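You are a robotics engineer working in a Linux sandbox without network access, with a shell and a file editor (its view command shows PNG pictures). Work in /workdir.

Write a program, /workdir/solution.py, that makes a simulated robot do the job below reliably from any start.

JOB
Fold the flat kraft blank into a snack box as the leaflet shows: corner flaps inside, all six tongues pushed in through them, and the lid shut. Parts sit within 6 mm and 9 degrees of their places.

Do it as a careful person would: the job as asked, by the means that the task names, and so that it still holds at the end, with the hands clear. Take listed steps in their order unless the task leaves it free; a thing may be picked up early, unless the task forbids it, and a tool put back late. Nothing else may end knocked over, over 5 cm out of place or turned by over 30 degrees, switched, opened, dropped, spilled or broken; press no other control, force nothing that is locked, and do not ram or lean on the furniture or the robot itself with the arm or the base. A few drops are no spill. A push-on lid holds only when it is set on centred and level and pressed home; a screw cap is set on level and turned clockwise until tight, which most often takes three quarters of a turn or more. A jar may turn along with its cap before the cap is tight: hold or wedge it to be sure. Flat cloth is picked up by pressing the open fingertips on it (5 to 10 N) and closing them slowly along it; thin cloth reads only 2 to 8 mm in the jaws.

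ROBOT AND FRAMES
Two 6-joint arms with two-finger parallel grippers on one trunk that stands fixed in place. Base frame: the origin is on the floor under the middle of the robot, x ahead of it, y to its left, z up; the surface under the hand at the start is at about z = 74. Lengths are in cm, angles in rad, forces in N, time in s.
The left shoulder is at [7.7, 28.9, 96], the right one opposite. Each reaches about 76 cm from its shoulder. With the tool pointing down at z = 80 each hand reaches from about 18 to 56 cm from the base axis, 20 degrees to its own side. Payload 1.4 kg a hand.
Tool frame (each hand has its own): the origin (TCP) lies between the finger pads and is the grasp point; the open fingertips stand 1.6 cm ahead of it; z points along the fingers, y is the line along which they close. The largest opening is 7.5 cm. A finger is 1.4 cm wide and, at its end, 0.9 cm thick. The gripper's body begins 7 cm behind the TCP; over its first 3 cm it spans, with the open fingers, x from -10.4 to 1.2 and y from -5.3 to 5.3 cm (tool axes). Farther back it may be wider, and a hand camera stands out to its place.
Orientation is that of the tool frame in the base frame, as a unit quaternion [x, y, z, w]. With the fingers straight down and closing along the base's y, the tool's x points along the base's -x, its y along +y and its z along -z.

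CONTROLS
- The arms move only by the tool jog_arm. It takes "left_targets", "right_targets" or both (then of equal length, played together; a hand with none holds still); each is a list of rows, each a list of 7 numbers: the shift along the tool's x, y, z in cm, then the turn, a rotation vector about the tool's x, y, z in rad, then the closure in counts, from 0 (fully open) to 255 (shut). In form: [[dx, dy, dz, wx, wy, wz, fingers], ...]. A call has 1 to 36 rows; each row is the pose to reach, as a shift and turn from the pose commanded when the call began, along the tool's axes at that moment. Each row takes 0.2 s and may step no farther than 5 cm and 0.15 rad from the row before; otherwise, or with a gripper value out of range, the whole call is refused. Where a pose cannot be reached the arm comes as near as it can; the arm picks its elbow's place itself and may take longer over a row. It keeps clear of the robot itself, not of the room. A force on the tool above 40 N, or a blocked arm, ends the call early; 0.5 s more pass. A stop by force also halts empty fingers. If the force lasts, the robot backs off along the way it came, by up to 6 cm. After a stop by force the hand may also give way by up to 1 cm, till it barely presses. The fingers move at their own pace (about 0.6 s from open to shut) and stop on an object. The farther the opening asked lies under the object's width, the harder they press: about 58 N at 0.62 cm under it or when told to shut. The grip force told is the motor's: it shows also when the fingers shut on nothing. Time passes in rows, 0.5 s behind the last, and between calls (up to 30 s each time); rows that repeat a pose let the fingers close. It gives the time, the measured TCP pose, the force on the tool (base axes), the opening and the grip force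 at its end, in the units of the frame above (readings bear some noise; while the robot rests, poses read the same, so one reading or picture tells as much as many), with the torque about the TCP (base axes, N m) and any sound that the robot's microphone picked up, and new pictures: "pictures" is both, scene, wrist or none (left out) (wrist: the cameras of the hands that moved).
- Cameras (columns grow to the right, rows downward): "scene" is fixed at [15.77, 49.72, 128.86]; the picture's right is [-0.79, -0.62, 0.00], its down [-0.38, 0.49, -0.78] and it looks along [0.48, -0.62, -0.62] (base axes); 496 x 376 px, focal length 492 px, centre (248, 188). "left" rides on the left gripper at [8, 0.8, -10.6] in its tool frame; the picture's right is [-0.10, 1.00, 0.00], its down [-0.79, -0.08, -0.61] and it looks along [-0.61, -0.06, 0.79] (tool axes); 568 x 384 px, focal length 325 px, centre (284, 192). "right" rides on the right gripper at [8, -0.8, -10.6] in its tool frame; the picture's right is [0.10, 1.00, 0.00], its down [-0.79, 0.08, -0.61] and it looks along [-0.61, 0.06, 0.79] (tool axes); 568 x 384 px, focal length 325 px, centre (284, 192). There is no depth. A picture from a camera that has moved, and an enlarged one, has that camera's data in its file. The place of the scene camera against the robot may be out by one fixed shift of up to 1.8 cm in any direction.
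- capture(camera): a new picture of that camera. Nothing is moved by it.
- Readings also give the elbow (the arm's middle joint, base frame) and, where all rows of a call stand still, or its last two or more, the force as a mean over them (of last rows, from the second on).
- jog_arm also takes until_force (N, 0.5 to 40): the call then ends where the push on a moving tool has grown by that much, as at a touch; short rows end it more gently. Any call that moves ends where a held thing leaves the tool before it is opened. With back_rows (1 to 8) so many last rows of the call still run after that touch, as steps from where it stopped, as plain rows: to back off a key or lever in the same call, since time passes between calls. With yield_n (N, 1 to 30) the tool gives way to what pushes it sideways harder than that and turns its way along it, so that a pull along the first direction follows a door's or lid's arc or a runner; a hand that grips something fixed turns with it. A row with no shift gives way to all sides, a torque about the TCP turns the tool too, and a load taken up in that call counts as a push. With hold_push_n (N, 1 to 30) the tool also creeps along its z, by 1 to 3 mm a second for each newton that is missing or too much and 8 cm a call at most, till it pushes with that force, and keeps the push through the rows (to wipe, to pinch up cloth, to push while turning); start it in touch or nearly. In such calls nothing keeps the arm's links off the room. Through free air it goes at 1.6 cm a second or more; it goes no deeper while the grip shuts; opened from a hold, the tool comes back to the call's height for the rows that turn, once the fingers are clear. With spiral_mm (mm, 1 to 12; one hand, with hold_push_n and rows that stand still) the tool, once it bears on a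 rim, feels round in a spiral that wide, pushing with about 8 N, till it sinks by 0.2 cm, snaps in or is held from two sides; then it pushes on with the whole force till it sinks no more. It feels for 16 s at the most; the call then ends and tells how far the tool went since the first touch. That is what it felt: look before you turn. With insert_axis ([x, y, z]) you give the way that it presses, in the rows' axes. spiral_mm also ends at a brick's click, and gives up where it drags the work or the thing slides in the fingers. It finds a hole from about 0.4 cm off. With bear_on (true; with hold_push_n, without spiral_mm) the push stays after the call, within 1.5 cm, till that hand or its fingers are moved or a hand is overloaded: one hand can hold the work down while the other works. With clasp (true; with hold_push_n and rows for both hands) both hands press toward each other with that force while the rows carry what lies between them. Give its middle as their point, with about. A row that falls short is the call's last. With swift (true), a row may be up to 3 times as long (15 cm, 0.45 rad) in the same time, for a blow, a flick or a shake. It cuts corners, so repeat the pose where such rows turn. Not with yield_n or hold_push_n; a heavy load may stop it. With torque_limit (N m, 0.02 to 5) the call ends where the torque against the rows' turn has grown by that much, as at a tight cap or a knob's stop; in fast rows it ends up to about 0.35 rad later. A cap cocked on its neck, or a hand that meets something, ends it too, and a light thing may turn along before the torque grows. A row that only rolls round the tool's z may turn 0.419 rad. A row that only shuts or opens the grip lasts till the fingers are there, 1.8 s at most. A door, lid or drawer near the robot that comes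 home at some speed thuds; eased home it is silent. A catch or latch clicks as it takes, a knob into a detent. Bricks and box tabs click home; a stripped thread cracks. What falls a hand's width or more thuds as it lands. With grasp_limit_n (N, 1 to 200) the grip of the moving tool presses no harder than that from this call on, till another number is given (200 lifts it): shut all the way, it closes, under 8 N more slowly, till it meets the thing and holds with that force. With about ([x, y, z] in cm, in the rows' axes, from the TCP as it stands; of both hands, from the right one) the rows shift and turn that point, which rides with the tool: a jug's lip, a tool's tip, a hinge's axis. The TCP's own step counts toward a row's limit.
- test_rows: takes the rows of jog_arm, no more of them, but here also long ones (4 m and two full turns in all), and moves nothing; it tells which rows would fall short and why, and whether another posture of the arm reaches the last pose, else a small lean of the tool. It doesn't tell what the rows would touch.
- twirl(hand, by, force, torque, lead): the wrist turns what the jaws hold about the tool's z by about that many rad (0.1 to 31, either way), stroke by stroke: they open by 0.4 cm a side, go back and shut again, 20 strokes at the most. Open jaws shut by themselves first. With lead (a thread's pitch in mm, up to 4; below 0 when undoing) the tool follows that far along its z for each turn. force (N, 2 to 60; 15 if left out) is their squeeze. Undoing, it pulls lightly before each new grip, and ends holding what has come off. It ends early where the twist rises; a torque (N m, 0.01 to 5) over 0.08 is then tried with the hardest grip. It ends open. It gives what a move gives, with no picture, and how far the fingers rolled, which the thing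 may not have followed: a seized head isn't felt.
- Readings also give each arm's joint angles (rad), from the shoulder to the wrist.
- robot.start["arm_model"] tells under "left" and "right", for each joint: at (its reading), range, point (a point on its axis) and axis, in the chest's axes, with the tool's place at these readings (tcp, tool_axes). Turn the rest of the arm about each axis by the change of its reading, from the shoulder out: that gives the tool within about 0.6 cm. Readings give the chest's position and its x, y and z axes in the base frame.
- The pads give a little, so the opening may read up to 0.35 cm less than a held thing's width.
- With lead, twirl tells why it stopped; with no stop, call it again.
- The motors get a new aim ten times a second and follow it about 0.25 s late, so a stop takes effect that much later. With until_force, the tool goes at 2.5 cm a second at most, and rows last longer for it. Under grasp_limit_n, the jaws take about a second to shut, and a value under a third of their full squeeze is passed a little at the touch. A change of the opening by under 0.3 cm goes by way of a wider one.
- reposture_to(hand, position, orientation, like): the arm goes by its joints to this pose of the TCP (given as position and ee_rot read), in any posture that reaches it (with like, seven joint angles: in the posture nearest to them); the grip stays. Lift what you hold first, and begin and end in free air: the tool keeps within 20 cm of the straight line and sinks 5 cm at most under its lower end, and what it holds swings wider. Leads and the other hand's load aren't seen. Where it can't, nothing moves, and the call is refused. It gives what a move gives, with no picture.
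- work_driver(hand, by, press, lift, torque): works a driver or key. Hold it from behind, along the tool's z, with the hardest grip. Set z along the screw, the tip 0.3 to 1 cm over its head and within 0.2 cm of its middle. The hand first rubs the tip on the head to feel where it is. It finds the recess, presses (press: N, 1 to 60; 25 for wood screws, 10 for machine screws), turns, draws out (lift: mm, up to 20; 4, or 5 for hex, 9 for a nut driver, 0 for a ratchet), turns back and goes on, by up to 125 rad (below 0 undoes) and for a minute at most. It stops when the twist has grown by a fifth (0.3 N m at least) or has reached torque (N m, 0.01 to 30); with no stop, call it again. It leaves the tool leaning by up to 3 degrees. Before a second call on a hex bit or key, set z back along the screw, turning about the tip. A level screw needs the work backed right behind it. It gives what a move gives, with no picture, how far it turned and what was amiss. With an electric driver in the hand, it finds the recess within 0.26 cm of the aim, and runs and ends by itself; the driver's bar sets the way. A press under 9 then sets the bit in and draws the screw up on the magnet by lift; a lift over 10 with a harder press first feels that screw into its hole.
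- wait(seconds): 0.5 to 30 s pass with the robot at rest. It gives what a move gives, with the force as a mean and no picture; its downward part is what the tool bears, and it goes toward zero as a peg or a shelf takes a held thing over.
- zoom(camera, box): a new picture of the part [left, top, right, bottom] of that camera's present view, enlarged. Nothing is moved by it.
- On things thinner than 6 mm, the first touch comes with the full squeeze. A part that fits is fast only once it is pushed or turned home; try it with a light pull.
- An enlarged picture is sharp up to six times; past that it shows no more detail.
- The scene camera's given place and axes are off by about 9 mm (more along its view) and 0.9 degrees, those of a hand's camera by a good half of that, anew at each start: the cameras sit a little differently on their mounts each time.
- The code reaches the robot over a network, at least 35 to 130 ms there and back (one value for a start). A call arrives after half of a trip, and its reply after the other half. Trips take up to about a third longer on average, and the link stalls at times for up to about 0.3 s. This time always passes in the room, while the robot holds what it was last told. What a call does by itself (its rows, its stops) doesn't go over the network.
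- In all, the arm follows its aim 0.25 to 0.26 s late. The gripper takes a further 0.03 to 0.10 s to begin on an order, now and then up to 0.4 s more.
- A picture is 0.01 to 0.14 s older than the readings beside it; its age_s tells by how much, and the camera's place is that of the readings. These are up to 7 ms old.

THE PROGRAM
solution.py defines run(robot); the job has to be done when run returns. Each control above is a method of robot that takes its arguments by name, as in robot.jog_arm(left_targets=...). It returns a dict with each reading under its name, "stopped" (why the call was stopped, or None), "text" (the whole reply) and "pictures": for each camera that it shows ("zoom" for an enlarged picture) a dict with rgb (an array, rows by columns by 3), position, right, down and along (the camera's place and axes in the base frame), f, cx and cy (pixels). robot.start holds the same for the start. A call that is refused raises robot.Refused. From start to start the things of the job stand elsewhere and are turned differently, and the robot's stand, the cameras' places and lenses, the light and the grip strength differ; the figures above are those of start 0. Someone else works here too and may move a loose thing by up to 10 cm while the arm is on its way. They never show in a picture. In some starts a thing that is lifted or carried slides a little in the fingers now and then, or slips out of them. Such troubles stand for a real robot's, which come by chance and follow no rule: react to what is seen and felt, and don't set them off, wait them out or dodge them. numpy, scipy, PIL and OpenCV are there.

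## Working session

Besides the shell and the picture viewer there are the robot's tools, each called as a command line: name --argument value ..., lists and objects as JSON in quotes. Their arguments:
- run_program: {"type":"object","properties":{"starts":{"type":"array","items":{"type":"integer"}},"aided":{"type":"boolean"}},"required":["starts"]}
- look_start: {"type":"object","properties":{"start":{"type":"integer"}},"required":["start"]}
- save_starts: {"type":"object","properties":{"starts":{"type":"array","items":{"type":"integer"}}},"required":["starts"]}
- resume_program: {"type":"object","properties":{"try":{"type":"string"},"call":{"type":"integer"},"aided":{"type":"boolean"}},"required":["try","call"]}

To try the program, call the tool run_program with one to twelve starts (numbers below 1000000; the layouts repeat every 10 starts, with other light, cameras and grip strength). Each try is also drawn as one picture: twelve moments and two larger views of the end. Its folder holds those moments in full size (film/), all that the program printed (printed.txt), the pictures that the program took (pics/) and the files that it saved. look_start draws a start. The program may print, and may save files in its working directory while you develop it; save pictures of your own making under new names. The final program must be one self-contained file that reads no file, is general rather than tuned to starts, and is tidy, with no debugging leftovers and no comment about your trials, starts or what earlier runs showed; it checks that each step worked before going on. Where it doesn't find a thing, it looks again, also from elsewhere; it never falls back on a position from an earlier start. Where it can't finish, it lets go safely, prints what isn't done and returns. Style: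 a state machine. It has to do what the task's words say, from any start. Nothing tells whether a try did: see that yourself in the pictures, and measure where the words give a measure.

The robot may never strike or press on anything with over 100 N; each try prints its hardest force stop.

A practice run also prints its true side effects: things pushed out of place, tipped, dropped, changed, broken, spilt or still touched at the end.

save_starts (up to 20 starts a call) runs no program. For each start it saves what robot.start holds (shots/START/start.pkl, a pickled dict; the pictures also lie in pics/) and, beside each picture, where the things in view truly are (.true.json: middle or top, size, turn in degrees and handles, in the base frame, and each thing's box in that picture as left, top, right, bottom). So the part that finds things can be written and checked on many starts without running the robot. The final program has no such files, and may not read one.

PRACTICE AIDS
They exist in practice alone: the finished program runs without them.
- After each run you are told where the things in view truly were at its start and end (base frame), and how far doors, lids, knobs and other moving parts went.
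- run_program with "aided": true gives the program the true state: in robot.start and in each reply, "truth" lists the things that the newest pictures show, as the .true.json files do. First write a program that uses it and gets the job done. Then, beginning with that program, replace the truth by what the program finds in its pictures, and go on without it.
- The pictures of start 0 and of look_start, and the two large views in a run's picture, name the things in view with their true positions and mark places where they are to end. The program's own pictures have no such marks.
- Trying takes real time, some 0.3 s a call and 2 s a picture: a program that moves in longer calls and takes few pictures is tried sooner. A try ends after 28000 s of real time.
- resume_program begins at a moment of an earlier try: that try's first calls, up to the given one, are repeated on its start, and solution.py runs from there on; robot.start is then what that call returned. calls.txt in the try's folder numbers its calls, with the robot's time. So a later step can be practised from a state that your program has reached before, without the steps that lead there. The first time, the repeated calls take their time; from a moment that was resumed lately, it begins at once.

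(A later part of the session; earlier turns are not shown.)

```bash
cd /workdir; cat src/i_job.py
```

```text
from h_work import *  # DEV

# ---------------------------------------------------------------- the job


CORNER_FLAPS = ("frontflapL", "frontflapR", "backflapL", "backflapR")
MOST_TRIES, MOST_TROUBLES = 9, 14


class Job(Work):
    """The state machine. Each state works at one part and ends with a look; the card as then seen tells the next."""

    def __init__(self, rig):
        super().__init__(rig, Card(Pose((50, -3, TABLE + 0.03)), AS_CUT), np.zeros((0, 3)))
        self.table, self.found, self.unsure = None, False, False
        self.tries, self.misses, self.troubles, self.aims = Counter(), Counter(), 0, {}

    def run(self):
        """Gives what is not done, or None."""
        while True:
            state, part = self.next_state()
            if state is None:
                return None
            step = " ".join(filter(None, (state.__name__.replace("_", " "), part)))
            if self.tried(state, part) >= MOST_TRIES or self.troubles >= MOST_TROUBLES:
                return step
            DEV.state(self, state, part)  # DEV
            self.tries[state.__name__, part] += 1
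            try:
                state(part)
                self.waver *= state == self.look_again
            except Trouble as trouble:
                DEV.trouble(self, trouble)  # DEV
                print(f"{step}: {trouble}")
                self.troubles, self.waver, self.unsure = self.troubles + 1, self.waver + 1, True
                self.worked.update({part} & set(PANELS))
                self.release()

    def tried(self, state, part=None):
        return self.tries[state.__name__, part]

    def release(self):
        """Stop pushing, let go, and draw both hands back from the card."""
        for hand in self.rig.hands:
            with suppress(Trouble):
                self.rig.press(hand, 0 * Z)
        for hand in self.rig.hands:
            if np.linalg.norm(card_skin(self.card, hand.pose.p) - hand.pose.p, axis=1).min() < 2.5:
                with suppress(Trouble):
                    self.rig.grip(hand, max(hand.gap, 1.5))
                    self.withdraw(hand)
            with suppress(Trouble):
                self.rig.move(hand, hand.target.shifted(2 * Z))

    def finish(self):
        for hand in self.rig.hands:
            with suppress(Trouble):
                self.park(hand)

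    # Which state comes next.

    def next_state(self):
        if self.table is None:
            return (self.calibrate if self.found else self.find), None
        if self.unsure:
            return self.look_again, None
        if self.card.upright():
            return self.next_while_upright()
        if min(self.card.angles["floor"], self.card.angles["front"]) < 75:
            return self.next_while_open()
        return self.next_while_on_back()

    def outside(self, state, part, low, high, angle=None):
        """Whether a part's angle calls for a state. The bounds widen a little with each further try."""
        slack = 0.5 * max(self.tried(state, part) - 1, 0)
        return not low - slack <= (self.card.angles[part] if angle is None else angle) <= high + slack

    def astray(self, goal, shift, degrees):
        apart, angle = self.card.pose.gap(goal)
        return apart > shift or angle > np.radians(degrees)

    def loose_tongues(self, side):
        return [name for name in ("fronttongue" + side, "backtongue" + side)
                if self.outside(self.bend_tongues, "wall" + side, 59, 71, self.card.angles[name])]

    def next_while_open(self):
        angles = self.card.angles
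        begun = any(angles[flap] > 30 for flap in CORNER_FLAPS)
        if angles["floor"] < 10 and self.astray(self.folding_place(), *((2.5, 9) if begun else (1.2, 4))):
            return self.place, None
        for flap in CORNER_FLAPS:
            if self.outside(self.set_corner_flap, flap, 77, 95):
                return self.set_corner_flap, flap
        for side in "RL":
            if self.loose_tongues(side):
                return self.bend_tongues, "wall" + side
            if self.outside(self.lean_wall, "wall" + side, 50, 67):
                return self.lean_wall, "wall" + side
        return self.roll_up, None

    def next_while_on_back(self):
        angles = self.card.angles
        for wall in ("wallL", "wallR"):
            if angles[wall] < (70 if self.tried(self.slide_out) else 79):
                return self.shut_wall, wall
        if angles["lidtongueL"] < 20 and angles["lidtongueR"] < 20:
            if not self.tried(self.slide_out) or self.astray(self.lid_place(), 2.5, 9):
                return self.slide_out, None
            if self.tried(self.tuck_flaps) < self.tried(self.slide_out):
                return self.tuck_flaps, None
            for skirt in ("skirtR", "skirtL"):
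                if self.outside(self.set_skirt, skirt, 83, 90.5):
                    return self.set_skirt, skirt
            for side in "RL":
                if self.outside(self.set_lid_flap, "lidflap" + side, max(88, angles["skirt" + side] + 2), 98):
                    return self.set_lid_flap, "lidflap" + side
        for tongue in ("lidtongueR", "lidtongueL"):
            if self.outside(self.push_lid_tongue, tongue, 28, 75):
                return self.push_lid_tongue, tongue
        return self.stand_up, None

    def next_while_upright(self):
        if self.card.angles["lid"] < 84:
            return self.shut_lid, None
        if not self.tried(self.press_lip):
            return self.press_lip, None
        return None, None

    def folding_place(self):
        """Where the box is folded: lid toward the robot, back wall on the table, room on both sides."""
        x = max(self.table.edge + 11, np.clip(self.table.edge + 13.8, 48.5, 52))
        return Pose((x, max(self.lid_place().p[1], np.interp(x, (49, 52.5), (-3, 7))), TABLE + 0.03), turn(Z, 90))

    def lid_place(self):
        """Where the lid is folded: all of it on the table."""
        y = np.clip(self.table.low[:, 1].max(initial=-99) + 22.3, -3, 9)
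        return Pose((max(39, self.table.edge + 3.1) + PARTS["lip"][1][1], y, TABLE + 0.03), turn(Z, 90))

    # The states.

    def find(self, _):
        """Find the blank: with the fixed camera, then with the arms out of its way, then with each hand's."""
        rig, attempt = self.rig, (self.tried(self.find) - 1) % 4
        for hand in rig.hands if attempt else ():
            self.stand_aside(hand)
        if attempt > 1:
            self.go(rig.hands[attempt - 2], self.overlook(rig.hands[attempt - 2]))
        fit = find_card(self.card, rig.view(rig.hands[attempt - 2]) if attempt > 1 else rig.scene(), 180 if attempt else 60)
        DEV.note("found", fit.support(), fit.card.pose.p)  # DEV
        if fit.share() > 0.72 and fit.support()[0] > 200:
            self.card, self.found = fit.card, True
            self.things = leaning_board(self.card.pose.p[0] + 13)

    def calibrate(self, _):
        """Look at the blank from many sides to learn where the hands truly are, and map the table."""
        rig, self.found = self.rig, False
        calibration = Calibration(rig.hands, self.card)
        for hand in rig.hands:
            self.stand_aside(hand)
        for hand in rig.hands:
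            for pose in self.vantages(hand, 10):
                with suppress(Trouble):
                    self.go(hand, pose)
                    calibration.add_sight(hand, rig.view(hand))
            self.stand_aside(hand)
            if calibration.count(hand) < 8:
                raise Trouble(f"the {hand.name} camera does not see the blank stay in its place")
        self.card = self.seen = calibration.card
        self.go(rig.left, self.overlook(rig.left))
        self.sight(rig.left)
        self.table = Table(self.card, calibration.views())
        self.things, self.unsure = self.table.things, False

    def look_again(self, _):
        """Find out how the card lies after a trouble. If the hands' cameras failed to, the fixed one looks first."""
        if self.tried(self.look_again) > 1:
            for hand in self.rig.hands:
                self.stand_aside(hand)
            scene = self.rig.scene()
            self.card = max((find_card(card, scene, 180) for card in (self.card, self.seen)), key=Fit.merit).card
        self.survey("back", [name for name in PANELS if self.card.angles[name] != self.seen.angles[name]])
        self.unsure, self.tries["look_again", None] = False, 0

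    def place(self, _):
        self.survey("back", [self.drag(self.folding_place()), "lid"])

    def set_corner_flap(self, flap):
        _, point, way, _ = PARTS[flap]
        self.set_upright(flap, 86, (152, 81), PARTS[flap][0], (-2 * way[0], max(point[1], -7.6)), "floor")

    def bend_tongues(self, wall):
        """Raise a side wall and bend its tongues in."""
        side, hand = wall[-1], self.hand_at(wall)
        tongues, other, pin_at = self.loose_tongues(side), self.rig.other(hand), (-2.5 * SIDES[side], 0)
        clamps = [tongue_clamp(hand, self.card.folded(**{wall: angle}), end + side, bend)
                  for end in ("fronttongue", "backtongue") for angle, bend in ((93, 57), (80, 26))]
        if self.card.angles[wall] < 69:
            self.fold(wall, 138, 77, "floor", pin_at, clamps)
        else:
            self.pin(other, [self.card], "floor", pin_at, [(touch.pose(), ONE_FINGER) for touch in clamps])
        for tongue in tongues:
            miss = np.clip(65 - self.card.angles[tongue], -6, 6) if self.card.angles[tongue] > 45 else 0
            self.aims[tongue] = np.clip(self.aims.get(tongue, 36) + 0.7 * miss, 28, 44)
            hold = HOLDS[self.misses[wall] % len(HOLDS)]
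            hold = DEV.hold(tongue, hold, self.misses[wall])  # DEV
            self.crease(tongue, hold, self.aims[tongue])
        self.unpin(other)
        self.survey(wall, [wall])
        for tongue in tongues:
            self.gauge(tongue)
        self.misses[wall] += any(self.card.angles[tongue] < 55 for tongue in tongues)

    def lean_wall(self, wall):
        """Leave a side wall leaning outward, for the corner flaps to pass its tongues."""
        self.set_upright(wall, 60, (125, 47), "floor", (-2.5 * SIDES[wall[-1]], 0), wall)

    def roll_up(self, _):
        """Lift the front wall and roll it over, so that the floor rises too and the box lies on its back wall."""
        rig, card = self.rig, self.card
        cards = ([card.folded(front=front) for front in np.linspace(card.angles["front"], 90, 8)]
                 + [card.folded(front=90, floor=floor) for floor in np.linspace(card.angles["floor"], 90, 7)[1:]])
        roller, side = (rig.left, "L") if card.pose.p[1] > -1 else (rig.right, "R")
        holder, sign = rig.other(roller), roller.model.side
        lifts = [(Lift(roller, cards, "front", along, dip, (-lean, -lean / 2, 0, 0), 88, 1.5), 0.05 * lean)
                 for along, dip, lean in product((0, 2 * sign), (60, 70), (12, 16, 20, 24))]
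        lift = self.pick(roller, [(lift, lift.stations, cost) for lift, cost in lifts], self.alone(roller))
        point, back = (sign, np.clip(card.pose.p[0] - self.table.edge - 0.5, 9.5, 11.3)), card.pose.R[:, 1]
        leaving = [Touch(cards[-1], card.at("back", point) + share * (6 * back + 5 * Z), Z,
                         ride=turn(card.pose.R[:, 0], 22 * share)) for share in (0.3, 0.6, 1)]
        axes = self.pin(holder, [card, cards[-1]], "back", point, [(touch.pose(), SHUT) for touch in lift.stations],
                        choices=grid(holder, range(-50, 16, 10), (35, 40, 45, 50), range(60, 121, 10)), leaving=leaving)
        self.lift(roller, lift, 2)
        for touch in lift.over:
            roller.push = -(2.5 + 3.5 * touch.normal[2] ** 2) * touch.normal
            self.follow(roller, [touch], step=0.7)
            DEV.note("roll", touch.card.angles["floor"], roller.pose.p - roller.target.p)  # DEV
        self.seat(roller)
        DEV.note("rolled", roller.pose.p - roller.target.p, holder.pose.p - holder.target.p)  # DEV
        DEV.truth("rolled", "floor", "front", "wallL", "wallR")  # DEV
        if roller.pose.p[2] > roller.target.p[2] + 0.6:
            roller.push = 0 * Z
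            self.follow(roller, lift.over[::-1], step=0.7)
            self.worked.update(("floor", "front"))
            self.card = card.folded(floor=35, front=35)
            raise Trouble("the floor does not come upright")
        shift = self.shove(roller, holder)
        rig.press(holder, 0 * Z)
        rig.move(holder, *[touch.pose(axes).shifted(shift) for touch in leaving])
        self.park(holder)
        DEV.truth("unpinned", "floor", "front", "wallL", "wallR")  # DEV
        self.push_wall(side)

    def shove(self, roller, holder):
        """Slide the box in from the table's edge, over which its lid would tip it. Gives the shift."""
        rig, room, before = self.rig, self.card.pose.p[0] - self.table.edge, roller.pose.p
        if room > 13.3:
            return np.zeros(3)
        roller.push, holder.push = -2.5 * Z, 2.5 * X - 6 * Z
        rig.play({hand: hand.line([hand.target.shifted((15 - room) * X)], 0.25) for hand in (roller, holder)}, 2)
        holder.push = -8 * Z
        rig.play({holder: [(holder.goal, SHUT)]}, 2)
        self.seat(roller)
        shift = (roller.pose.p - before)[0] * X
        self.card = self.card.moved(self.card.pose.shifted(shift))
        DEV.note("shoved", roller.pose.p - before, roller.pose.p - roller.target.p, holder.pose.p - holder.target.p)  # DEV
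        DEV.truth("shoved", "floor", "front", "wallL", "wallR")  # DEV
        return shift

    def seat(self, roller):
        """Bear down on the rolled box until its floor and its front wall rest on the corner flaps."""
        self.rig.press(roller, 2 * self.card.pose.R[:, 1] - 6 * Z)
        self.rig.press(roller, -4 * Z)

    def wall_stroke(self, side, beside=None):
        wall, hand = "wall" + side, self.hand_at(side)
        stations = [bearing(self.card.folded(**{wall: angle}), wall, on_panel(wall, 0, 1.3))
                    for angle in np.linspace(self.card.angles[wall], 83, 3)]
        return stations, self.choose(hand, stations, *from_the_side(hand), beside)

    def push_wall(self, side):
        """While the other hand bears on the front wall, shut a side wall so that its tongues enter the flaps."""
        rig, hand = self.rig, self.hand_at(side)
        stations, axes = self.wall_stroke(side)
        self.go(hand, stations[0].pose(axes).shifted(2 * stations[0].normal))
        self.follow(hand, stations, axes, 0.4, 1)
        rig.press(hand, -1.5 * stations[-1].normal)
        DEV.truth("door", "floor", "front", "wall" + side, "frontflap" + side, "backflap" + side)  # DEV
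        rig.press(hand, 0 * Z)
        self.withdraw(hand)
        self.unpin(rig.other(hand))
        self.survey("front", ["floor", "front", "wall" + side])

    def shut_wall(self, wall):
        side, hand = wall[-1], self.hand_at(wall)
        stations, axes = self.wall_stroke(side, self.alone(hand))
        self.pin(self.rig.other(hand), [self.card], "front", on_panel("front", 0, 3.5),
                 [(touch.pose(axes), SHUT) for touch in stations], 5)
        self.push_wall(side)

    def slide_out(self, _):
        """Squeeze both side walls home, and slide the box away until the whole lid lies on the table."""
        self.clasp(glide(self.card.pose, self.lid_place(), 17, 1))
        self.survey("lid", ["wallL", "wallR"])

    def tuck_flaps(self, _):
        """Pinch each front flap against its side wall: the tongue drags it inward as it goes in."""
        for side in SIDES:
            hand = self.hand_at(side)
            self.park(self.rig.other(hand))
            self.pinch(hand, *self.pinch_stroke(hand, [self.card], "wall" + side, -1, 1, 4.5, slants=range(-45, 46, 5)), 12)
            DEV.truth("tucked", "wall" + side, "frontflap" + side, "backflap" + side); DEV.shot(self)  # DEV
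            self.let_go(hand)
        self.survey("lid", ["wallL", "wallR"])

    def set_skirt(self, skirt):
        """Once the lip's flap stands beside the skirt, the lip is pinned flat to keep that flap out of the way."""
        base, y = ("lip", 25.3) if self.card.angles["lidflap" + skirt[-1]] > 45 else ("lid", 19)
        self.set_upright(skirt, 87, (148, 84), base, (-2.5 * SIDES[skirt[-1]], y), "lid")

    def set_lid_flap(self, flap):
        self.set_upright(flap, 94, (165, 91), "lip", (-2 * SIDES[flap[-1]], 25.3), "lid")

    def set_upright(self, name, rest, first_aims, base, pin_at, focus):
        """Lay a panel over, or bend it back, so that it stays at the rest angle.

        The first aims tell how far to go in each case. Each miss corrects the aim for the next try."""
        back = bool(self.card.angles[name] > rest)
        aim = self.aims.get((name, back), first_aims[back])
        (self.lean_out if back else self.fold)(name, aim, rest, base, pin_at)
        self.unpin(self.rig.other(self.hand_at(name)))
        self.survey(focus, [name, "lip" if focus == "lid" else "front"])
        if self.card.angles[name] > 40:
            self.aims[name, back] = min(aim + np.clip(rest - self.card.angles[name], -10, 10) / (1 if back else 0.8), 174)

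    def hold_lip(self, side):
        """Take the lip with the hand of the other side and hold it upright, its flaps inside the skirts.

        A lip that lies on the table is first brought within reach by tipping the box at a skirt."""
        rig, card, hand, skirt = self.rig, self.card, self.hand_at(side), "skirt" + side
        holder, tilt = rig.other(hand), 12 * (card.angles["lip"] < 30)
        tipped = [card.moved(hinge(card.creases["floor"][0], card.pose.R[:, 0], angle) @ card.pose)
                  for angle in np.linspace(tilt, 0, 6)]
        cards = [state.folded(lip=angle)
                 for state, angle in zip(tipped, np.linspace(min(card.angles["lip"] + 32, 90.5), 90.5, 6))]
        beside = [(tongue_poke(hand, cards[-1], "lidtongue" + side, 69).pose(), OPEN)]
        self.park(holder)
        if tilt:
            self.pinch(hand, *self.pinch_stroke(hand, tipped[::-1], skirt, -2, 1.2, 2, slants=(-45, 45)), 15)
            beside.append((hand.target, 2))
        else:
            self.park(hand)
        stations, axes = self.pinch_stroke(holder, cards, "lip", -4 * SIDES[side], 1.3, 5.5 if tilt else 3.5, beside)
        self.pinch(holder, stations[:1], axes, 25)
        DEV.truth("taken", "lip", "lidflapL", "lidflapR", "skirtL", "skirtR"); DEV.shot(self)  # DEV
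        if tilt:
            self.let_go(hand)
        self.follow(holder, stations[1:], axes, 0.5, 1)
        rig.press(holder, -2 * Z)

    def push_lid_tongue(self, tongue):
        holder = self.rig.other(self.hand_at(tongue))
        self.hold_lip(tongue[-1])
        self.poke(tongue)
        self.rig.press(holder, 0 * Z)
        self.let_go(holder)
        self.survey("lid", ["lip"])
        if self.card.angles["lip"] < 75:
            self.card = self.seen = self.card.folded(lidtongueL=0, lidtongueR=0)
        else:
            self.gauge(tongue)

    def stand_up(self, _):
        """Take a skirt and tip the box on its lower edge from its back onto its floor, swinging it to suit the wrist."""
        card, hand, swing = self.card, self.rig.left, 62
        edge = card.creases["floor"][0]
        end = self.lid_place() @ (1, 17.3, 0) - 5.7 * turn(Z, swing)[:, 0]
        cards = [card.moved(hinge(edge, Z, swing * t).shifted(t * (end - edge))
                            @ hinge(edge, card.pose.R[:, 0], card.angles["floor"] * t) @ card.pose)
                 for t in np.linspace(0, 1, 13)]
        cards.append(cards[-1].moved(cards[-1].pose.shifted(cards[-1].pose.R[:, 2])))
        self.park(self.rig.right)
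        self.pinch(hand, *self.pinch_stroke(hand, cards, "skirtR", -1, 1.4, 2, slants=range(30, 56, 5)), 20)
        DEV.truth("stood", "lid", "lip", "skirtL", "skirtR"); DEV.shot(self, (-20, -50, 15))  # DEV
        self.rig.grip(hand, 2)
        self.rig.move(hand, hand.target.shifted(5 * self.card.pose.R[:, 2] + 1.5 * Z), step=0.7)
        self.survey("floor", ["lid"])

    def shut_lid(self, _):
        """Straddle the ridge between lid and lip, and bear it down along its arc, which also holds the box in place."""
        rig, card = self.rig, self.card
        hand, across = rig.left, card.pose.R[:, 0]
        cards = [card.folded(lid=angle) for angle in np.linspace(card.angles["lid"], 90, 10)]
        stations = [Touch(state, state.creases["lip"][0], gap=2, lead=(0, 0, -0.9), without=("lid", "lip"),
                          ride=turn(across, np.interp(state.angles["lid"], (0, 90), (-25, 10)))) for state in cards]
        self.stand_aside(rig.right)
        axes = self.choose(hand, stations, np.array([turn(card.pose.R[:, 2], lean) @ aim(-Z, x=way * across)
                                                     for lean in range(-40, 41, 5) for way in (1, -1)]))
        self.go(hand, stations[0].pose(axes).backed(3), 2)
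        self.follow(hand, stations[:1], axes, 0.5)
        DEV.truth("on", "lid", "lip"); DEV.shot(self, (-20, -50, 15))  # DEV
        self.follow(hand, stations[1:], axes, 0.6)
        rig.press(hand, -7 * Z)
        DEV.truth("pressed", "lid", "lip", "skirtL", "skirtR", "lidtongueL", "lidtongueR")  # DEV
        rig.press(hand, 0 * Z)
        self.withdraw(hand)
        self.survey("lid", ["lid"])

    def press_lip(self, _):
        """Press the lip against the front wall, so that the lid's tongues come free of the side walls."""
        rig, card, hand = self.rig, self.card, self.rig.left
        stations = [bearing(card.folded(lip=angle), "lip", on_panel("lip", -2, 0.7)) for angle in (84, 90)]
        normal = stations[0].normal
        axes = self.choose(hand, stations, grid(hand, range(-135, -44, 15), range(15, 61, 10), range(-120, 121, 30)),
                           lambda R: R[:, :, 2] @ normal, self.alone(hand))
        self.pin(rig.right, [card], "lid", (-2, 18), [(touch.pose(axes), SHUT) for touch in stations])
        self.go(hand, stations[0].pose(axes).shifted(2 * normal))
        self.follow(hand, stations[:1], axes, 0.4, 1)
        for force in (2, 4.5, 1, 4.5, 0):
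            rig.press(hand, -force * normal)
            rig.call("wait", seconds=1)
        self.withdraw(hand)
        self.unpin(rig.right)
        self.survey("lid", ["lid"])


def run(robot):
    job = DEV.begin(robot) if DEV.resume else None  # DEV
    job = job or DEV.begin(robot, Job(Rig(robot)))  # DEV
    if not job:  # DEV
        job = Job(Rig(robot))  # DEDENT
    undone = job.run()
    job.finish()
    print(f"Not done: {undone}, and the steps after it." if undone else "The box is folded and shut.")
    DEV.end(job)  # DEV
```

```bash
cd /workdir; cat src/h_work.py
```

```text
from g_plan import *  # DEV

# ---------------------------------------------------------------- strokes

MIRROR = np.diag([1.0, -1, 1])
ONE_FINGER = 2.5  # The opening at which one finger works alone.
# How deep a finger goes in over a wall's tongue, and how far toward the lid. After a miss the next is tried.
HOLDS = ((0.6, 0.15), (0.6, 0.3), (0.55, 0), (0.5, 0.2), (0.6, -0.15))


def held(hand, heading, dip, roll):
    """Tool axes from the left hand's heading, dip and roll in degrees; the right hand's are their mirror image."""
    R = turn(Z, heading) @ turn(Y, dip - 90) @ DOWN @ turn(Z, roll)
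    return R if hand.model.side > 0 else MIRROR @ R @ MIRROR


def grid(hand, headings, dips, rolls):
    return np.array([held(hand, heading, dip, roll) for heading in headings for dip in dips for roll in rolls])


def from_the_side(hand):
    """Tool axes with which to push toward the other hand, and how much each is disliked."""
    return grid(hand, range(-90, -29, 15), (15, 25, 35), range(-120, 121, 30)), lambda R: hand.model.side * R[:, 1, 2]


def lower_finger(R):
    return -np.sign(R[2, 1])


def on_panel(name, along, inset):
    """A point of a panel: so far along its crease from the middle, and so far in from its outer edge."""
    _, point, way, (x0, x1, y0, y1) = PARTS[name]
    length = (x1 - x0) * abs(way[0]) + (y1 - y0) * abs(way[1])
    return vec(*point) + (length - inset) * vec(*way) + along * np.abs(way[::-1])


def bearing(card, name, point, **options):
    """The station at which the fingertips bear on the outside of a panel."""
    return Touch(card, card.at(name, point, -0.05), -card.frames[name].R[:, 2], without=(name,), **options)


def carry(card, name, point, **options):
    """The station at which the jaws lie on both sides of a panel. The stroke's axes are then the panel's own."""
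    return Touch(card, card.at(name, point), ride=card.frames[name].R, without=(name,), **options)


def glide(start, goal, count, lead=1.8):
    """Poses of the card from start to goal, with the shift ahead of the turn."""
    return [Pose(start.toward(goal, min(1, lead * t)).p, start.toward(goal, t).R) for t in np.linspace(0, 1, count)]


def pinch_axes(name, slants):
    """Axes, in a panel's frame, of jaws that take its outer edge, at these slants in degrees."""
    way = vec(*PARTS[name][2], 0)
    return np.array([turn(Z, slant) @ aim(-way, y=side * Z) for slant in slants for side in (1, -1)])


def slip_under(card, name, along, finger, depth=0.6):
    """Stations at which one finger comes down beside a panel's outer edge and slides under it."""
    def station(inset, height, **options):
        x, y, _ = card.at(name, on_panel(name, along, inset))
        return Touch(card, vec(x, y, TABLE + height), Z, ONE_FINGER, finger, **options)
    edge = card.at(name, on_panel(name, along, 0))[2] - TABLE
    low = max(0.08, edge - 1.3)
    return [station(-1.3, edge + 1.5), station(-1.3, low), station(depth, low, without=(name,))]


class Lift:
    """A stroke in which the side of the shut fingers bears on a panel's edge, lifts it and lays the panel over.

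    The cards are the states that it goes through. The hand dips along the crease, and leans outward by so many
    degrees at the panel's slopes of 25, 90, 150 and 180. From the slope `upright` on, the fingertips bear on its face."""

    def __init__(self, hand, cards, name, along, dip, leans, upright=45, inset=0.8):
        first, side, edge = cards[0], hand.model.side, on_panel(name, along, 0)
        self.out = first.pose.R @ (*PARTS[name][2], 0)
        crease = np.cross(Z, self.out)
        ahead = crease * np.sign(crease @ (1, -side, 0))
        heading = np.c_[ahead, np.cross(Z, ahead), Z]

        def slope(card):
            way = card.frames[name].R @ (*PARTS[name][2], 0)
            return 90 + np.degrees(np.arctan2(-way @ self.out, way[2]))

        def axes(card):
            return turn(crease, np.interp(slope(card), (25, 90, 150, 180), leans)) @ heading @ held(hand, 0, dip, 0)

        def on_edge(card, away=0.0, up=0.0):
            corner = (TIP_HALF, -np.sign(axes(card)[:, 1] @ self.out) * TIP_THICK / 2, 0)
            return Touch(card, card.at(name, edge) + away * self.out + (up - below) * Z, lead=corner,
                         ride=axes(card), without=(name,))

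        def on_face(card):
            point = on_panel(name, along, np.interp(slope(card), (90, 120), (0.8, inset)))
            return bearing(card, name, point, ride=axes(card))

        below = np.clip(first.at(name, edge)[2] - TABLE - 0.03, 0, 0.8)
        self.on_table = below < 0.8
        self.above, self.beside, self.begun = on_edge(first, 1.0, 2.5), on_edge(first, 1.0), on_edge(first, 0, 0.7)
        self.met = on_edge(first)
        self.rise = [on_edge(card) for card in cards if 16 < slope(card) <= upright - 20]
        self.over = [on_face(card) for card in cards if slope(card) > upright]
        self.stations = [self.beside, on_edge(first, -1.5), self.over[0]] + self.rise[::-3] + self.over[::-3]


def tongue_jaws(hand, card, tongue, bend, slant):
    """For jaws at `bend` degrees to a tongue's panel: their frame at its root (x along the fingers' way,
    z toward the finger that lies on the panel's edge), their axes, and how high that edge is in the frame."""
    panel, root, way, _ = PARTS[tongue]
    way = vec(*way, 0)
    frame = card.folded(**{tongue: bend}).frames[tongue] @ Pose((*root, 0), np.c_[way, np.cross(Z, way), Z])
    strip = np.abs(on_panel(panel, 0, 0)[0] - root[0])
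    return frame, aim(X, y=-hand.model.side * Z) @ turn(Y, -slant), strip * np.sin(np.radians(bend))


def finger_corner(axes, slant, depth):
    """Where, in the frame of a tongue, a slanting finger's corner lies when it is so deep in and in the middle."""
    short, long = depth * np.tan(np.radians(slant)), depth / np.tan(np.radians(slant))
    return depth * X + (min(long, 2 * TIP_HALF / np.cos(np.radians(slant)) - short) - short) / 2 * np.cross(axes[:, 1], X)


def tongue_clamp(hand, card, tongue, bend, hold=HOLDS[0], slant=25, gap=None, back=0.0):
    """The station at which the jaws hold the strip between a tongue's root and the panel's edge."""
    frame, axes, edge = tongue_jaws(hand, card, tongue, bend, slant)
    corner = finger_corner(axes, slant, hold[0]) + (0, -hand.model.side * hold[1], edge / 2)
    return Touch(card, frame @ corner, gap=gap or edge + 0.1,
                 lead=(TIP_HALF, 0, back), ride=frame.R @ axes, without=(PARTS[tongue][0],))


def tongue_poke(hand, card, tongue, angle, bend=69, slant=25, depth=0.5, back=0.0):
    """The station at which the lower finger of the open hand, at `bend` to the panel, holds a tongue at an angle."""
    frame, axes, _ = tongue_jaws(hand, card, tongue, bend, slant)
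    point = tongue_jaws(hand, card, tongue, angle, slant)[0] @ finger_corner(axes, slant, depth)
    return Touch(card, point, gap=OPEN, lead=(TIP_HALF, hand.model.side * OPEN / 2, back), ride=frame.R @ axes,
                 without=(PARTS[tongue][0],))


def tongue_rule(hand, card, tongue, bend, reach, slant=25, gap=3.0):
    """The station at which one finger lies on the panel's edge like a rule and reaches so far over the tongue."""
    frame, axes, edge = tongue_jaws(hand, card, tongue, bend, slant)
    return Touch(card, frame @ (reach, 0, edge - 0.15 - gap / 2), gap=gap, lead=(0, 0, -0.5), ride=frame.R @ axes,
                 without=(PARTS[tongue][0],))


# ---------------------------------------------------------------- the hands at the card

class Work:
    """What the hands do at the card. With the lid toward the robot, the left hand has the card's right side."""

    def __init__(self, rig, card, things):
        """The card is as it is believed to be, and `seen` as it last was seen. `worked` holds the creases that may
        have changed. `waver` grows with each trouble in a row, and lets other plans than the best have their turn."""
        self.rig, self.card, self.seen, self.things = rig, card, card, things
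        self.worked, self.waver = set(), 0

    def best(self, costs, scale=0.4):
        return np.argmin(costs + scale * self.waver * RANDOM.uniform(size=len(costs)))

    def hand_at(self, name):
        return self.rig.left if name[-1] == "R" else self.rig.right

    def room(self, hand, beside=None):
        """What the hand has to keep clear of, with the other hand where it is, or at some stations."""
        other = self.rig.other(hand)
        places = [(other.goal, other.gap)] if beside is None else [(other.joints_for(p), gap) for p, gap in beside]
        return Room(hand, self.things, other, places)

    def alone(self, hand):
        return [(self.parked(self.rig.other(hand)), SHUT)]

    def choose(self, hand, touches, choices, liking=lambda R: 0, beside=None, free=False):
        """The best of some tool axes for a stroke. Where they are free and room is short, others near them are tried."""
        room = self.room(hand, beside)
        cost, worst = stroke_cost(room, touches, choices, liking)
        for spread in (0.1, 0.05) if free and worst[np.argmin(cost)] > 0 else ():
            choices = np.array([rot(RANDOM.normal(0, spread * (k > 0), 3)) @ R
                                for R in choices[np.argsort(cost)[:4]] for k in range(20)])
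            cost, worst = stroke_cost(room, touches, choices, liking)
        best = self.best(cost)
        DEV.say("choose", hand, touches[0].ride @ choices[best], cost[best], worst[best])  # DEV
        if not np.isfinite(cost[best]):
            raise Trouble(f"the {hand.name} hand has no way to reach the card")
        return choices[best]

    def pick(self, hand, strokes, beside=None):
        """The best of some strokes, each given with its stations and a cost of its own."""
        room = self.room(hand, beside)
        costs = [stroke_cost(room, stations)[0][0] + cost for _, stations, cost in strokes]
        if not np.isfinite(min(costs)):
            raise Trouble(f"the {hand.name} hand has no way to reach the card")
        DEV.say("pick", hand, strokes[np.argmin(costs)][1][0].ride, min(costs), stroke_cost(room, strokes[np.argmin(costs)][1])[1][0])  # DEV
        return strokes[self.best(costs)][0]

    def go(self, hand, pose, gap=SHUT):
        end = hand.joints_for(pose)
        if np.abs(end - hand.goal).max() > 1e-3 or gap != hand.gap:
            way = find_way(self.room(hand), hand.goal, end, max(gap, hand.gap), self.card)
            if way is None:
                raise Trouble(f"the {hand.name} hand finds no free way")
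            self.rig.play({hand: hand.swing(way, gap)})
            if np.linalg.norm(hand.pose.p - pose.p) > 0.5 or hand.checks < 4: DEV.note("LAG", hand.name, hand.pose.p - pose.p, hand.checks)  # DEV
            hand.check()

    def follow(self, hand, touches, axes=np.eye(3), step=1.0, rest=0):
        """Run through the stations, and take the card to be as at the last."""
        self.rig.move(hand, *[touch.pose(axes) for touch in touches], step=step, rest=rest)
        self.card = touches[-1].card

    def parked(self, hand):
        return Pose((33, 24 * hand.model.side, 90), held(hand, -20, 75, 0))

    def overlook(self, hand):
        return Pose((41, 10 * hand.model.side, 95), held(hand, -60, 80, 0))

    def stand_aside(self, hand):
        self.go(hand, Pose((28, 36 * hand.model.side, 97), DOWN))

    def park(self, hand):
        self.go(hand, self.parked(hand))

    def withdraw(self, hand, distance=3.0):
        """Draw a hand back along its fingers, or, where the arm does not allow that, as nearly so as it can."""
        hand.push, back = np.zeros(3), -hand.target.R[:, 2]
        ways = [unit(back + share * aside) for share in (0, 0.4, 0.8, 1.6) for aside in (Z, X, -X)]
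        ends = [hand.target.shifted(distance * way) for way in ways]
        self.rig.move(hand, next((end for end in ends if hand.model.joints_for(end) is not None), ends[0]), step=0.7)

    def pin(self, hand, cards, name, point, beside, force=12, choices=None, leaving=(), waiting=None):
        """Press on a panel that lies on the table, so that it stays there while the other hand works beside.

        That hand first goes to where it is waiting. A wrist that stands over the fingertips presses hardest."""
        touches = [Touch(card, card.at(name, point, 0.03), Z) for card in cards]
        if choices is None:
            choices = grid(hand, range(-90, 1, 15), (35, 45, 55, 65, 75), range(-120, 121, 30))
        axes = self.choose(hand, touches + list(leaving), choices,
                           lambda R: 0.04 * np.linalg.norm(R[:, :2] @ WRIST_IN_HAND, axis=1), beside, free=True)
        if waiting:
            self.park(hand)
        self.go(self.rig.other(hand), *waiting or self.alone(hand)[0])
        self.go(hand, touches[0].pose(axes).shifted(3 * Z))
        self.follow(hand, touches[:1], axes, step=0.7)
        self.rig.press(hand, -force * Z)
        return axes

    def unpin(self, hand):
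        self.rig.press(hand, 0 * Z)
        self.rig.move(hand, hand.target.backed(1.5).shifted(2 * Z))

    def look_at(self, hand, point):
        nominal = held(hand, -65, 78, 0)
        touch = Touch(self.card, point, lead=hand.model.camera_in_hand() @ (0, -6, 28))
        axes = self.choose(hand, [touch], grid(hand, range(-95, -15, 15), (62, 70, 78, 86), (-15, 0, 15)),
                           lambda R: 2 * (3 - (R * nominal).sum((1, 2))))
        self.go(hand, touch.pose(axes))

    def look_from(self, hand, eye, point):
        camera = hand.model.camera_in_hand()
        touch, way = Touch(self.card, eye, lead=camera.p), unit(point - eye)
        axes = self.choose(hand, [touch], grid(hand, range(-90, 91, 15), range(66, 99, 8), range(-60, 61, 20)),
                           lambda R: 6 * np.linalg.norm(way @ R @ camera.R - unit((0, -0.3, 1)), axis=1))
        self.go(hand, touch.pose(axes))

    def vantages(self, hand, count):
        """Poses over the blank whose views tell most about the arm's model, the first from high above."""
        model, random, room = hand.model, np.random.default_rng(1), self.room(hand)
        eye, middle, found = model.camera_in_hand(), self.card.at("back", (0, 6)), []
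        for _ in range(1500):
            R = held(hand, *random.uniform((-90, 30, -120), (20, 90, 120)))
            lead = eye @ (random.uniform(20, 30) * vec(0, -0.25, 1))
            pose = Pose(middle + random.uniform(-4, 4, 3) * (1, 1, 0) - R @ lead, R)
            q = model.joints_for(pose, 0.2) if (R @ eye.R)[2, 2] < -0.5 and pose.p[2] > TABLE + 6 else None
            if q is not None and q[2] > 0.6 and room.shortfall(q[None], pose.p[None], R[None], SHUT, np.zeros((0, 3)))[0] < -3.5:
                found.append((pose, q, model.camera_slopes(q) * CAL_SPREAD * np.repeat((10, 300), 3)[:, None]))
        known, chosen = np.eye(len(CAL_MEAN)), []
        while found and len(chosen) < count:
            gains = [np.linalg.slogdet(known + slopes.T @ slopes)[1] for _, _, slopes in found]
< truncated lines 277-300 >
...seen")
        self.card = self.seen = fit.card

    def sight(self, hand, free=()):
        """The card as this hand sees it from where it is, which takes out what its arm's model misses there."""
        view = self.rig.view(hand)
        if DEV.fake: return self.card  # DEV
        believed = view.pose
        view.align(self.card, 40)

        def refine(guess):
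            return Fit(guess, [view], STILL, dict.fromkeys(free, 4), (0.5, 0.5, 0.5, 2, 2, 2))

        fit = mend(refine(self.card), refine, free)
        error = fit.views[0].pose @ believed.inv()
        DEV.sighted(self, hand, fit, error, free)  # DEV
        if min(fit.share(), fit.share(free or NAMES)) < 0.7 or np.linalg.norm(error @ hand.pose.p - hand.pose.p) > 1.2:
            raise Trouble("the card is not where it was")
        return fit.card.moved(error.inv() @ fit.card.pose)

    def plan_lift(self, hand, cards, name, along):
        lifts = [(Lift(hand, cards, name, along, dip, (-5, lean, lean, 0)), -0.01 * lean - 0.005 * dip)
                 for dip in (50, 55, 60, 70, 80) for lean in (30, 45)]
        return self.pick(hand, [(lift, lift.stations, cost) for lift, cost in lifts], self.alone(hand))

    def catch(self, hand, lift, force):
        """Bring the fingers against the panel's edge and begin to lift it. Gives how far off they met it."""
        rig = self.rig
        for down in (3, 4, 5, 4, 5) if lift.on_table else (0,):
            self.go(hand, lift.above.pose())
            rig.move(hand, lift.beside.pose(), step=0.6)
            rig.press(hand, -down * Z)
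            rig.move(hand, lift.met.pose(), step=0.4)
            rig.press(hand, -down * Z - (force + 0.35 * down) * lift.out)
            offset = hand.pose.p - hand.target.p
            DEV.note("edge", down, offset @ lift.out, offset[2])  # DEV
            if not lift.on_table:
                return np.zeros(3)
            if offset @ lift.out > -1:
                offset = np.clip(offset @ lift.out, -0.5, 0.3) * lift.out + np.clip(offset[2], -0.5, 0.5) * Z
                hand.push = 0.6 * Z - force * lift.out
                rig.move(hand, lift.begun.pose().shifted(offset), step=0.3)
                DEV.note("begun", (hand.pose.p - hand.target.p) @ lift.out, (hand.pose.p - hand.target.p)[2])  # DEV
                if (hand.pose.p - hand.target.p) @ lift.out > -1:
                    return offset
            rig.press(hand, 0 * Z)
            rig.move(hand, hand.target.shifted(2.5 * Z))
        raise Trouble("the fingers do not catch the card's edge")

    def lift(self, hand, lift, force):
        """Make a lifting stroke, up to where the fingertips come to bear on the panel's face."""
        offset = self.catch(hand, lift, force)
        hand.push = -0.8 * force * lift.out
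        self.rig.move(hand, *[touch.pose().shifted(offset) for touch in lift.rise], lift.over[0].pose(), step=0.4)
        DEV.note("risen", (hand.pose.p - hand.target.p) @ lift.out, (hand.pose.p - hand.target.p)[2])  # DEV
        hand.push = 0 * Z

    def fold(self, name, last, rest, base, pin_at, beside=()):
        """With its base pinned, lay a side panel or a flap over to the last angle, so that it springs back to rest."""
        hand = self.hand_at(name)
        other, before = self.rig.other(hand), self.card
        flat = before.folded(**{base: 0})
        cards = [flat.folded(**{name: angle}) for angle in np.linspace(flat.angles[name], last, 17)]
        lift = self.plan_lift(hand, cards, name, 0.4 * name.startswith("lidflap"))
        self.pin(other, [flat, cards[-1]], base, pin_at,
                 [(touch.pose(), touch.gap) for touch in lift.stations + list(beside)])
        self.lift(hand, lift, 3 * (flat.angles[name] < 45))
        self.follow(hand, lift.over[1:], step=0.8, rest=1)
        self.rig.settle(hand)
        DEV.truth("over", name); DEV.shot(self)  # DEV
        self.rig.call("wait", seconds=4)
        self.follow(hand, [touch for touch in lift.over[::-1] if touch.card.angles[name] > rest - 8])
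        self.card = before.folded(**{name: rest, base: min(before.angles[base], 9)})
        self.withdraw(hand)

    def crease(self, tongue, hold, rule):
        """Bend an upright side wall's tongue in too far with the jaws, and smooth it back to its proper angle."""
        rig, hand, wall, before = self.rig, self.hand_at(tongue), PARTS[tongue][0], self.card
        entry = np.clip(before.angles[wall] - 34, 28, 42)
        self.go(hand, tongue_clamp(hand, before, tongue, entry, hold, gap=ONE_FINGER, back=2.5).pose(), ONE_FINGER)
        rig.settle(hand)
        seen = self.sight(hand, [wall])
        pushed, upright = seen.folded(**{wall: 93}), seen.folded(**{wall: 79})
        self.follow(hand, [tongue_clamp(hand, seen, tongue, entry, hold)], step=0.4, rest=1)
        rig.settle(hand)
        DEV.truth("entered", wall, tongue, hand=hand)  # DEV
        rig.grip(hand, SHUT, grasp_limit_n=4)
        DEV.truth("gripped", wall, tongue, hand=hand)  # DEV
        self.follow(hand, [tongue_clamp(hand, pushed, tongue, 57, hold)], step=0.3, rest=8)
        DEV.truth("swept", wall, tongue, hand=hand)  # DEV
        self.follow(hand, [tongue_clamp(hand, upright, tongue, 42, hold)], step=0.3)
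        DEV.truth("back", wall, tongue, hand=hand)  # DEV
        rig.move(hand, tongue_rule(hand, upright, tongue, 42, -0.3).pose(), step=0.5, gap=3.0, rest=2)
        DEV.truth("opened", wall, tongue, hand=hand)  # DEV
        self.follow(hand, [tongue_rule(hand, upright, tongue, rule, reach) for reach in (-0.3, 1.7)], step=0.4, rest=5)
        DEV.truth("ruled", wall, tongue, hand=hand)  # DEV
        rig.grip(hand, 5.0)
        self.withdraw(hand, 4.5)
        DEV.truth("left", wall, tongue, hand=hand)  # DEV
        self.card = before.folded(**{tongue: 65, wall: 76})

    def poke(self, tongue, force=3.5):
        """Push a skirt's tongue in through the flap behind it, while the other hand holds the lip."""
        rig, hand, skirt, before = self.rig, self.hand_at(tongue), PARTS[tongue][0], self.card
        holder, inward = rig.other(hand), -hand.model.side * Y
        self.go(hand, tongue_poke(hand, before.folded(**{skirt: 90}), tongue, 0, back=2.5).pose(), OPEN)
        rig.settle(hand)
        seen = self.sight(hand, [skirt, "lip"])
        if seen.angles["lip"] < 78:
            raise Trouble("the lip is not held upright")
        upright = seen.folded(**{skirt: 90})
        first = tongue_poke(hand, seen, tongue, 0).point - tongue_poke(hand, upright, tongue, 0).point
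        rig.move(hand, tongue_poke(hand, upright, tongue, 0).pose().shifted(first - 0.3 * inward), step=0.4, rest=1)
        rig.settle(hand)
        rig.press(holder, -12 * Z)
        for angle in (0, 20, 40, 55, 69):
            touch = tongue_poke(hand, upright, tongue, angle)
            share = min(1, 0.4 + angle / 30)
            hand.push = force * share * (max(0.5, np.cos(np.radians(angle))) * inward + np.sin(np.radians(angle)) * Z)
            holder.push = -12 * Z - 0.7 * (hand.push @ inward) * inward
            rig.play({hand: hand.line([touch.pose()], 0.1), holder: [(holder.goal, SHUT)]}, 2)
            DEV.note("poke", angle, hand.pose.p - hand.target.p, holder.pose.p - holder.target.p)  # DEV
        DEV.truth("poked", "lip", skirt, tongue, "lidflap" + skirt[-1], hand=hand); DEV.shot(self)  # DEV
        rig.call("wait", seconds=2)
        hand.push, holder.push = 0 * Z, -5 * Z
        rig.play({hand: hand.line([tongue_poke(hand, upright, tongue, 45).pose()], 0.1), holder: [(holder.goal, SHUT)]}, 3)
        self.withdraw(hand)
        self.card = before.folded(**{tongue: 38})

    def gauge(self, tongue):
        """Measure a tongue: a wall's slantwise from across the card, a skirt's from above."""
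        hand, panel = self.hand_at(tongue), PARTS[tongue][0]
        if panel.startswith("skirt"):
            eye, free, most = (-3, -6 * hand.model.side, 22), (panel, "lidflap" + panel[-1], "lip"), 75
        else:
            hand, eye, free, most = self.rig.other(hand), (-12, -20 * hand.model.side, 15), (), 100
        point = self.card.at(tongue, TONGUES[tongue].mean(0))
        self.park(self.rig.other(hand))
        self.look_from(hand, point + eye, point)
        view = self.rig.close_up(hand, point, 2.5)
        if DEV.fake: return  # DEV
        DEV.store(self, view, "zoom_" + tongue)  # DEV
        self.card = self.seen = self.card.folded(**{tongue: gauge_tongue(self.card, tongue, view, free, most) - 1.5})
        DEV.gauged(self, tongue)  # DEV

    def pinch_stroke(self, hand, cards, name, along=0.0, depth=1.0, gap=ONE_FINGER, beside=None, slants=range(-45, 46, 15)):
        stations = [carry(card, name, on_panel(name, along, depth), gap=gap) for card in cards]
        return stations, self.choose(hand, stations, pinch_axes(name, slants), beside=beside)

    def pinch(self, hand, stations, axes, force=8):
        """Take a panel's outer edge between the jaws and carry it through these stations."""
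        self.go(hand, stations[0].pose(axes).backed(3.2), stations[0].gap)
        self.follow(hand, stations[:1], axes, 0.6)
        self.rig.grip(hand, SHUT, grasp_limit_n=force)
        self.follow(hand, stations[1:] or stations, axes, 0.8, 1)

    def let_go(self, hand):
        self.rig.grip(hand, ONE_FINGER)
        self.withdraw(hand)

    def lean_out(self, name, last, rest, base, pin_at):
        """With its base pinned, bend an upright panel back to the last angle, so that it springs forward to rest."""
        hand, before = self.hand_at(name), self.card
        cards = [before.folded(**{name: angle, base: 0}) for angle in np.linspace(before.angles[name], last, 5)]
        stations, axes = self.pinch_stroke(hand, cards, name, beside=self.alone(hand))
        self.pin(self.rig.other(hand), cards[:1], base, pin_at, [(touch.pose(axes), touch.gap) for touch in stations[::4]])
        self.pinch(hand, *self.pinch_stroke(hand, cards, name))
        DEV.truth("leant", name)  # DEV
        self.rig.call("wait", seconds=2)
        self.let_go(hand)
        self.card = before.folded(**{name: rest})

    def squeeze(self, force):
        """Let the hands push toward each other."""
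        for hand in self.rig.hands:
            hand.push = -force * hand.model.side * Y
        self.rig.play({hand: [(hand.goal, hand.gap)] for hand in self.rig.hands}, 4)

    def clasp(self, poses, force=3.0):
        """Take the box between both hands, by its side walls, and carry it through these poses."""
        rig, shut, ways = self.rig, self.card.folded(wallL=90, wallR=90), {}
        for side in SIDES:
            hand, wall = self.hand_at(side), "wall" + side
            stations = [bearing(shut.moved(pose), wall, on_panel(wall, 1.3, 1.3), ride=pose.R @ poses[0].R.T)
                        for pose in poses]
            axes = self.choose(hand, stations[::4], *from_the_side(hand), self.alone(hand))
            ways[hand] = [touch.pose(axes) for touch in stations]
        for hand in rig.hands:
            self.park(hand)
        for hand in rig.hands:
            self.go(hand, ways[hand][0].shifted(3 * hand.model.side * Y))
        rig.play({hand: hand.line(ways[hand][:1], 0.3) for hand in rig.hands})
        DEV.truth("clasp", "floor", "front", "wallL", "wallR", "frontflapL", "frontflapR", "backflapL", "backflapR")  # DEV
        self.squeeze(force)
        DEV.truth("squeezed", "floor", "front", "wallL", "wallR", "frontflapL", "frontflapR", "backflapL", "backflapR"); DEV.shot(self)  # DEV
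        rig.play({hand: [(hand.joints_for(pose), SHUT) for pose in ways[hand]] for hand in rig.hands}, 1)
        self.card = shut.moved(poses[-1])
        self.squeeze(0)
        rig.play({hand: hand.line([hand.target.shifted(3 * hand.model.side * Y)], 0.4) for hand in rig.hands})

    def plan_drag(self, goal):
        """The grip that slides the open card farthest toward a pose. A panel that lies low is first lifted from below."""
        rig, card, plans = self.rig, self.card, []
        for hand, name, along in ((rig.right, "wallL", 0), (rig.left, "wallR", 0), (rig.right, "front", -4),
                                  (rig.right, "front", 0), (rig.right, "front", 4)):
            room, point = self.room(hand, self.alone(hand)), on_panel(name, along, 1.0)
            low = card.angles[name] < 35
            raised = card.folded(**{name: 50}) if low else card
            if low and card.at(name, on_panel(name, along, 0))[2] < TABLE + 1:
                continue
            stations = [carry(raised.moved(pose), name, point, gap=ONE_FINGER) for pose in glide(card.pose, goal, 19)]
            choices = pinch_axes(name, (-30, -15, 0, 15, 30))
            costs = np.maximum.accumulate([stroke_cost(room, [touch], choices)[0] for touch in stations[::2]])
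            for k, axes in enumerate(choices):
                count, lying = np.sum(costs[:, k] < 1), stations[0].ride @ axes
                if count > 1:
                    under = slip_under(card, name, along, lower_finger(lying)) if low else []
                    cost = costs[count - 1, k] - count + 0.3 * abs(k // 2 - 2)
                    cost += stroke_cost(room, under, lying[None])[0][0] if low else 0
                    plans.append((cost, hand, name, point, axes, under, stations[:2 * count - 1]))
        if not any(np.isfinite(plan[0]) for plan in plans):
            raise Trouble("no hand can take hold of the card")
        DEV.note("drag", *[f"{p[1].name} {p[2]} {len(p[6])} {p[0]:.1f}" for p in sorted(plans, key=lambda plan: plan[0])[:1]])  # DEV
        return plans[self.best([plan[0] for plan in plans], 2)][1:]

    def drag(self, goal):
        """Take the open card by a panel and slide it toward a pose, as far as one grip goes."""
        rig, card = self.rig, self.card
        hand, name, point, axes, under, stations = self.plan_drag(goal)
        other, lying = rig.other(hand), stations[0].ride @ axes
        if under:
            self.pin(other, [card], "floor", (-0.2 * point[0], 3),
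                     [(under[1].pose(lying), ONE_FINGER), (stations[0].pose(axes), ONE_FINGER)], 8,
                     waiting=(under[0].pose(lying), ONE_FINGER))
            self.follow(hand, under[1:2], lying, rest=1)
            rig.settle(hand)
            self.follow(hand, under[2:] + [bearing(card.folded(**{name: angle}), name, point, gap=ONE_FINGER,
                                                   finger=lower_finger(lying)) for angle in (22, 30, 38)], lying, 0.6)
            self.follow(hand, stations[:1], axes, 0.6, 1)
            rig.grip(hand, SHUT, grasp_limit_n=25)
            self.unpin(other)
            self.park(other)
        else:
            self.park(other)
            self.pinch(hand, stations[:1], axes, 25)
        self.follow(hand, stations[1:], axes, 1.5, 1)
        DEV.shot(self)  # DEV
        self.let_go(hand)
        self.card = card.folded(**{name: 25 if under else card.angles[name]}).moved(self.card.pose)
        return name
```

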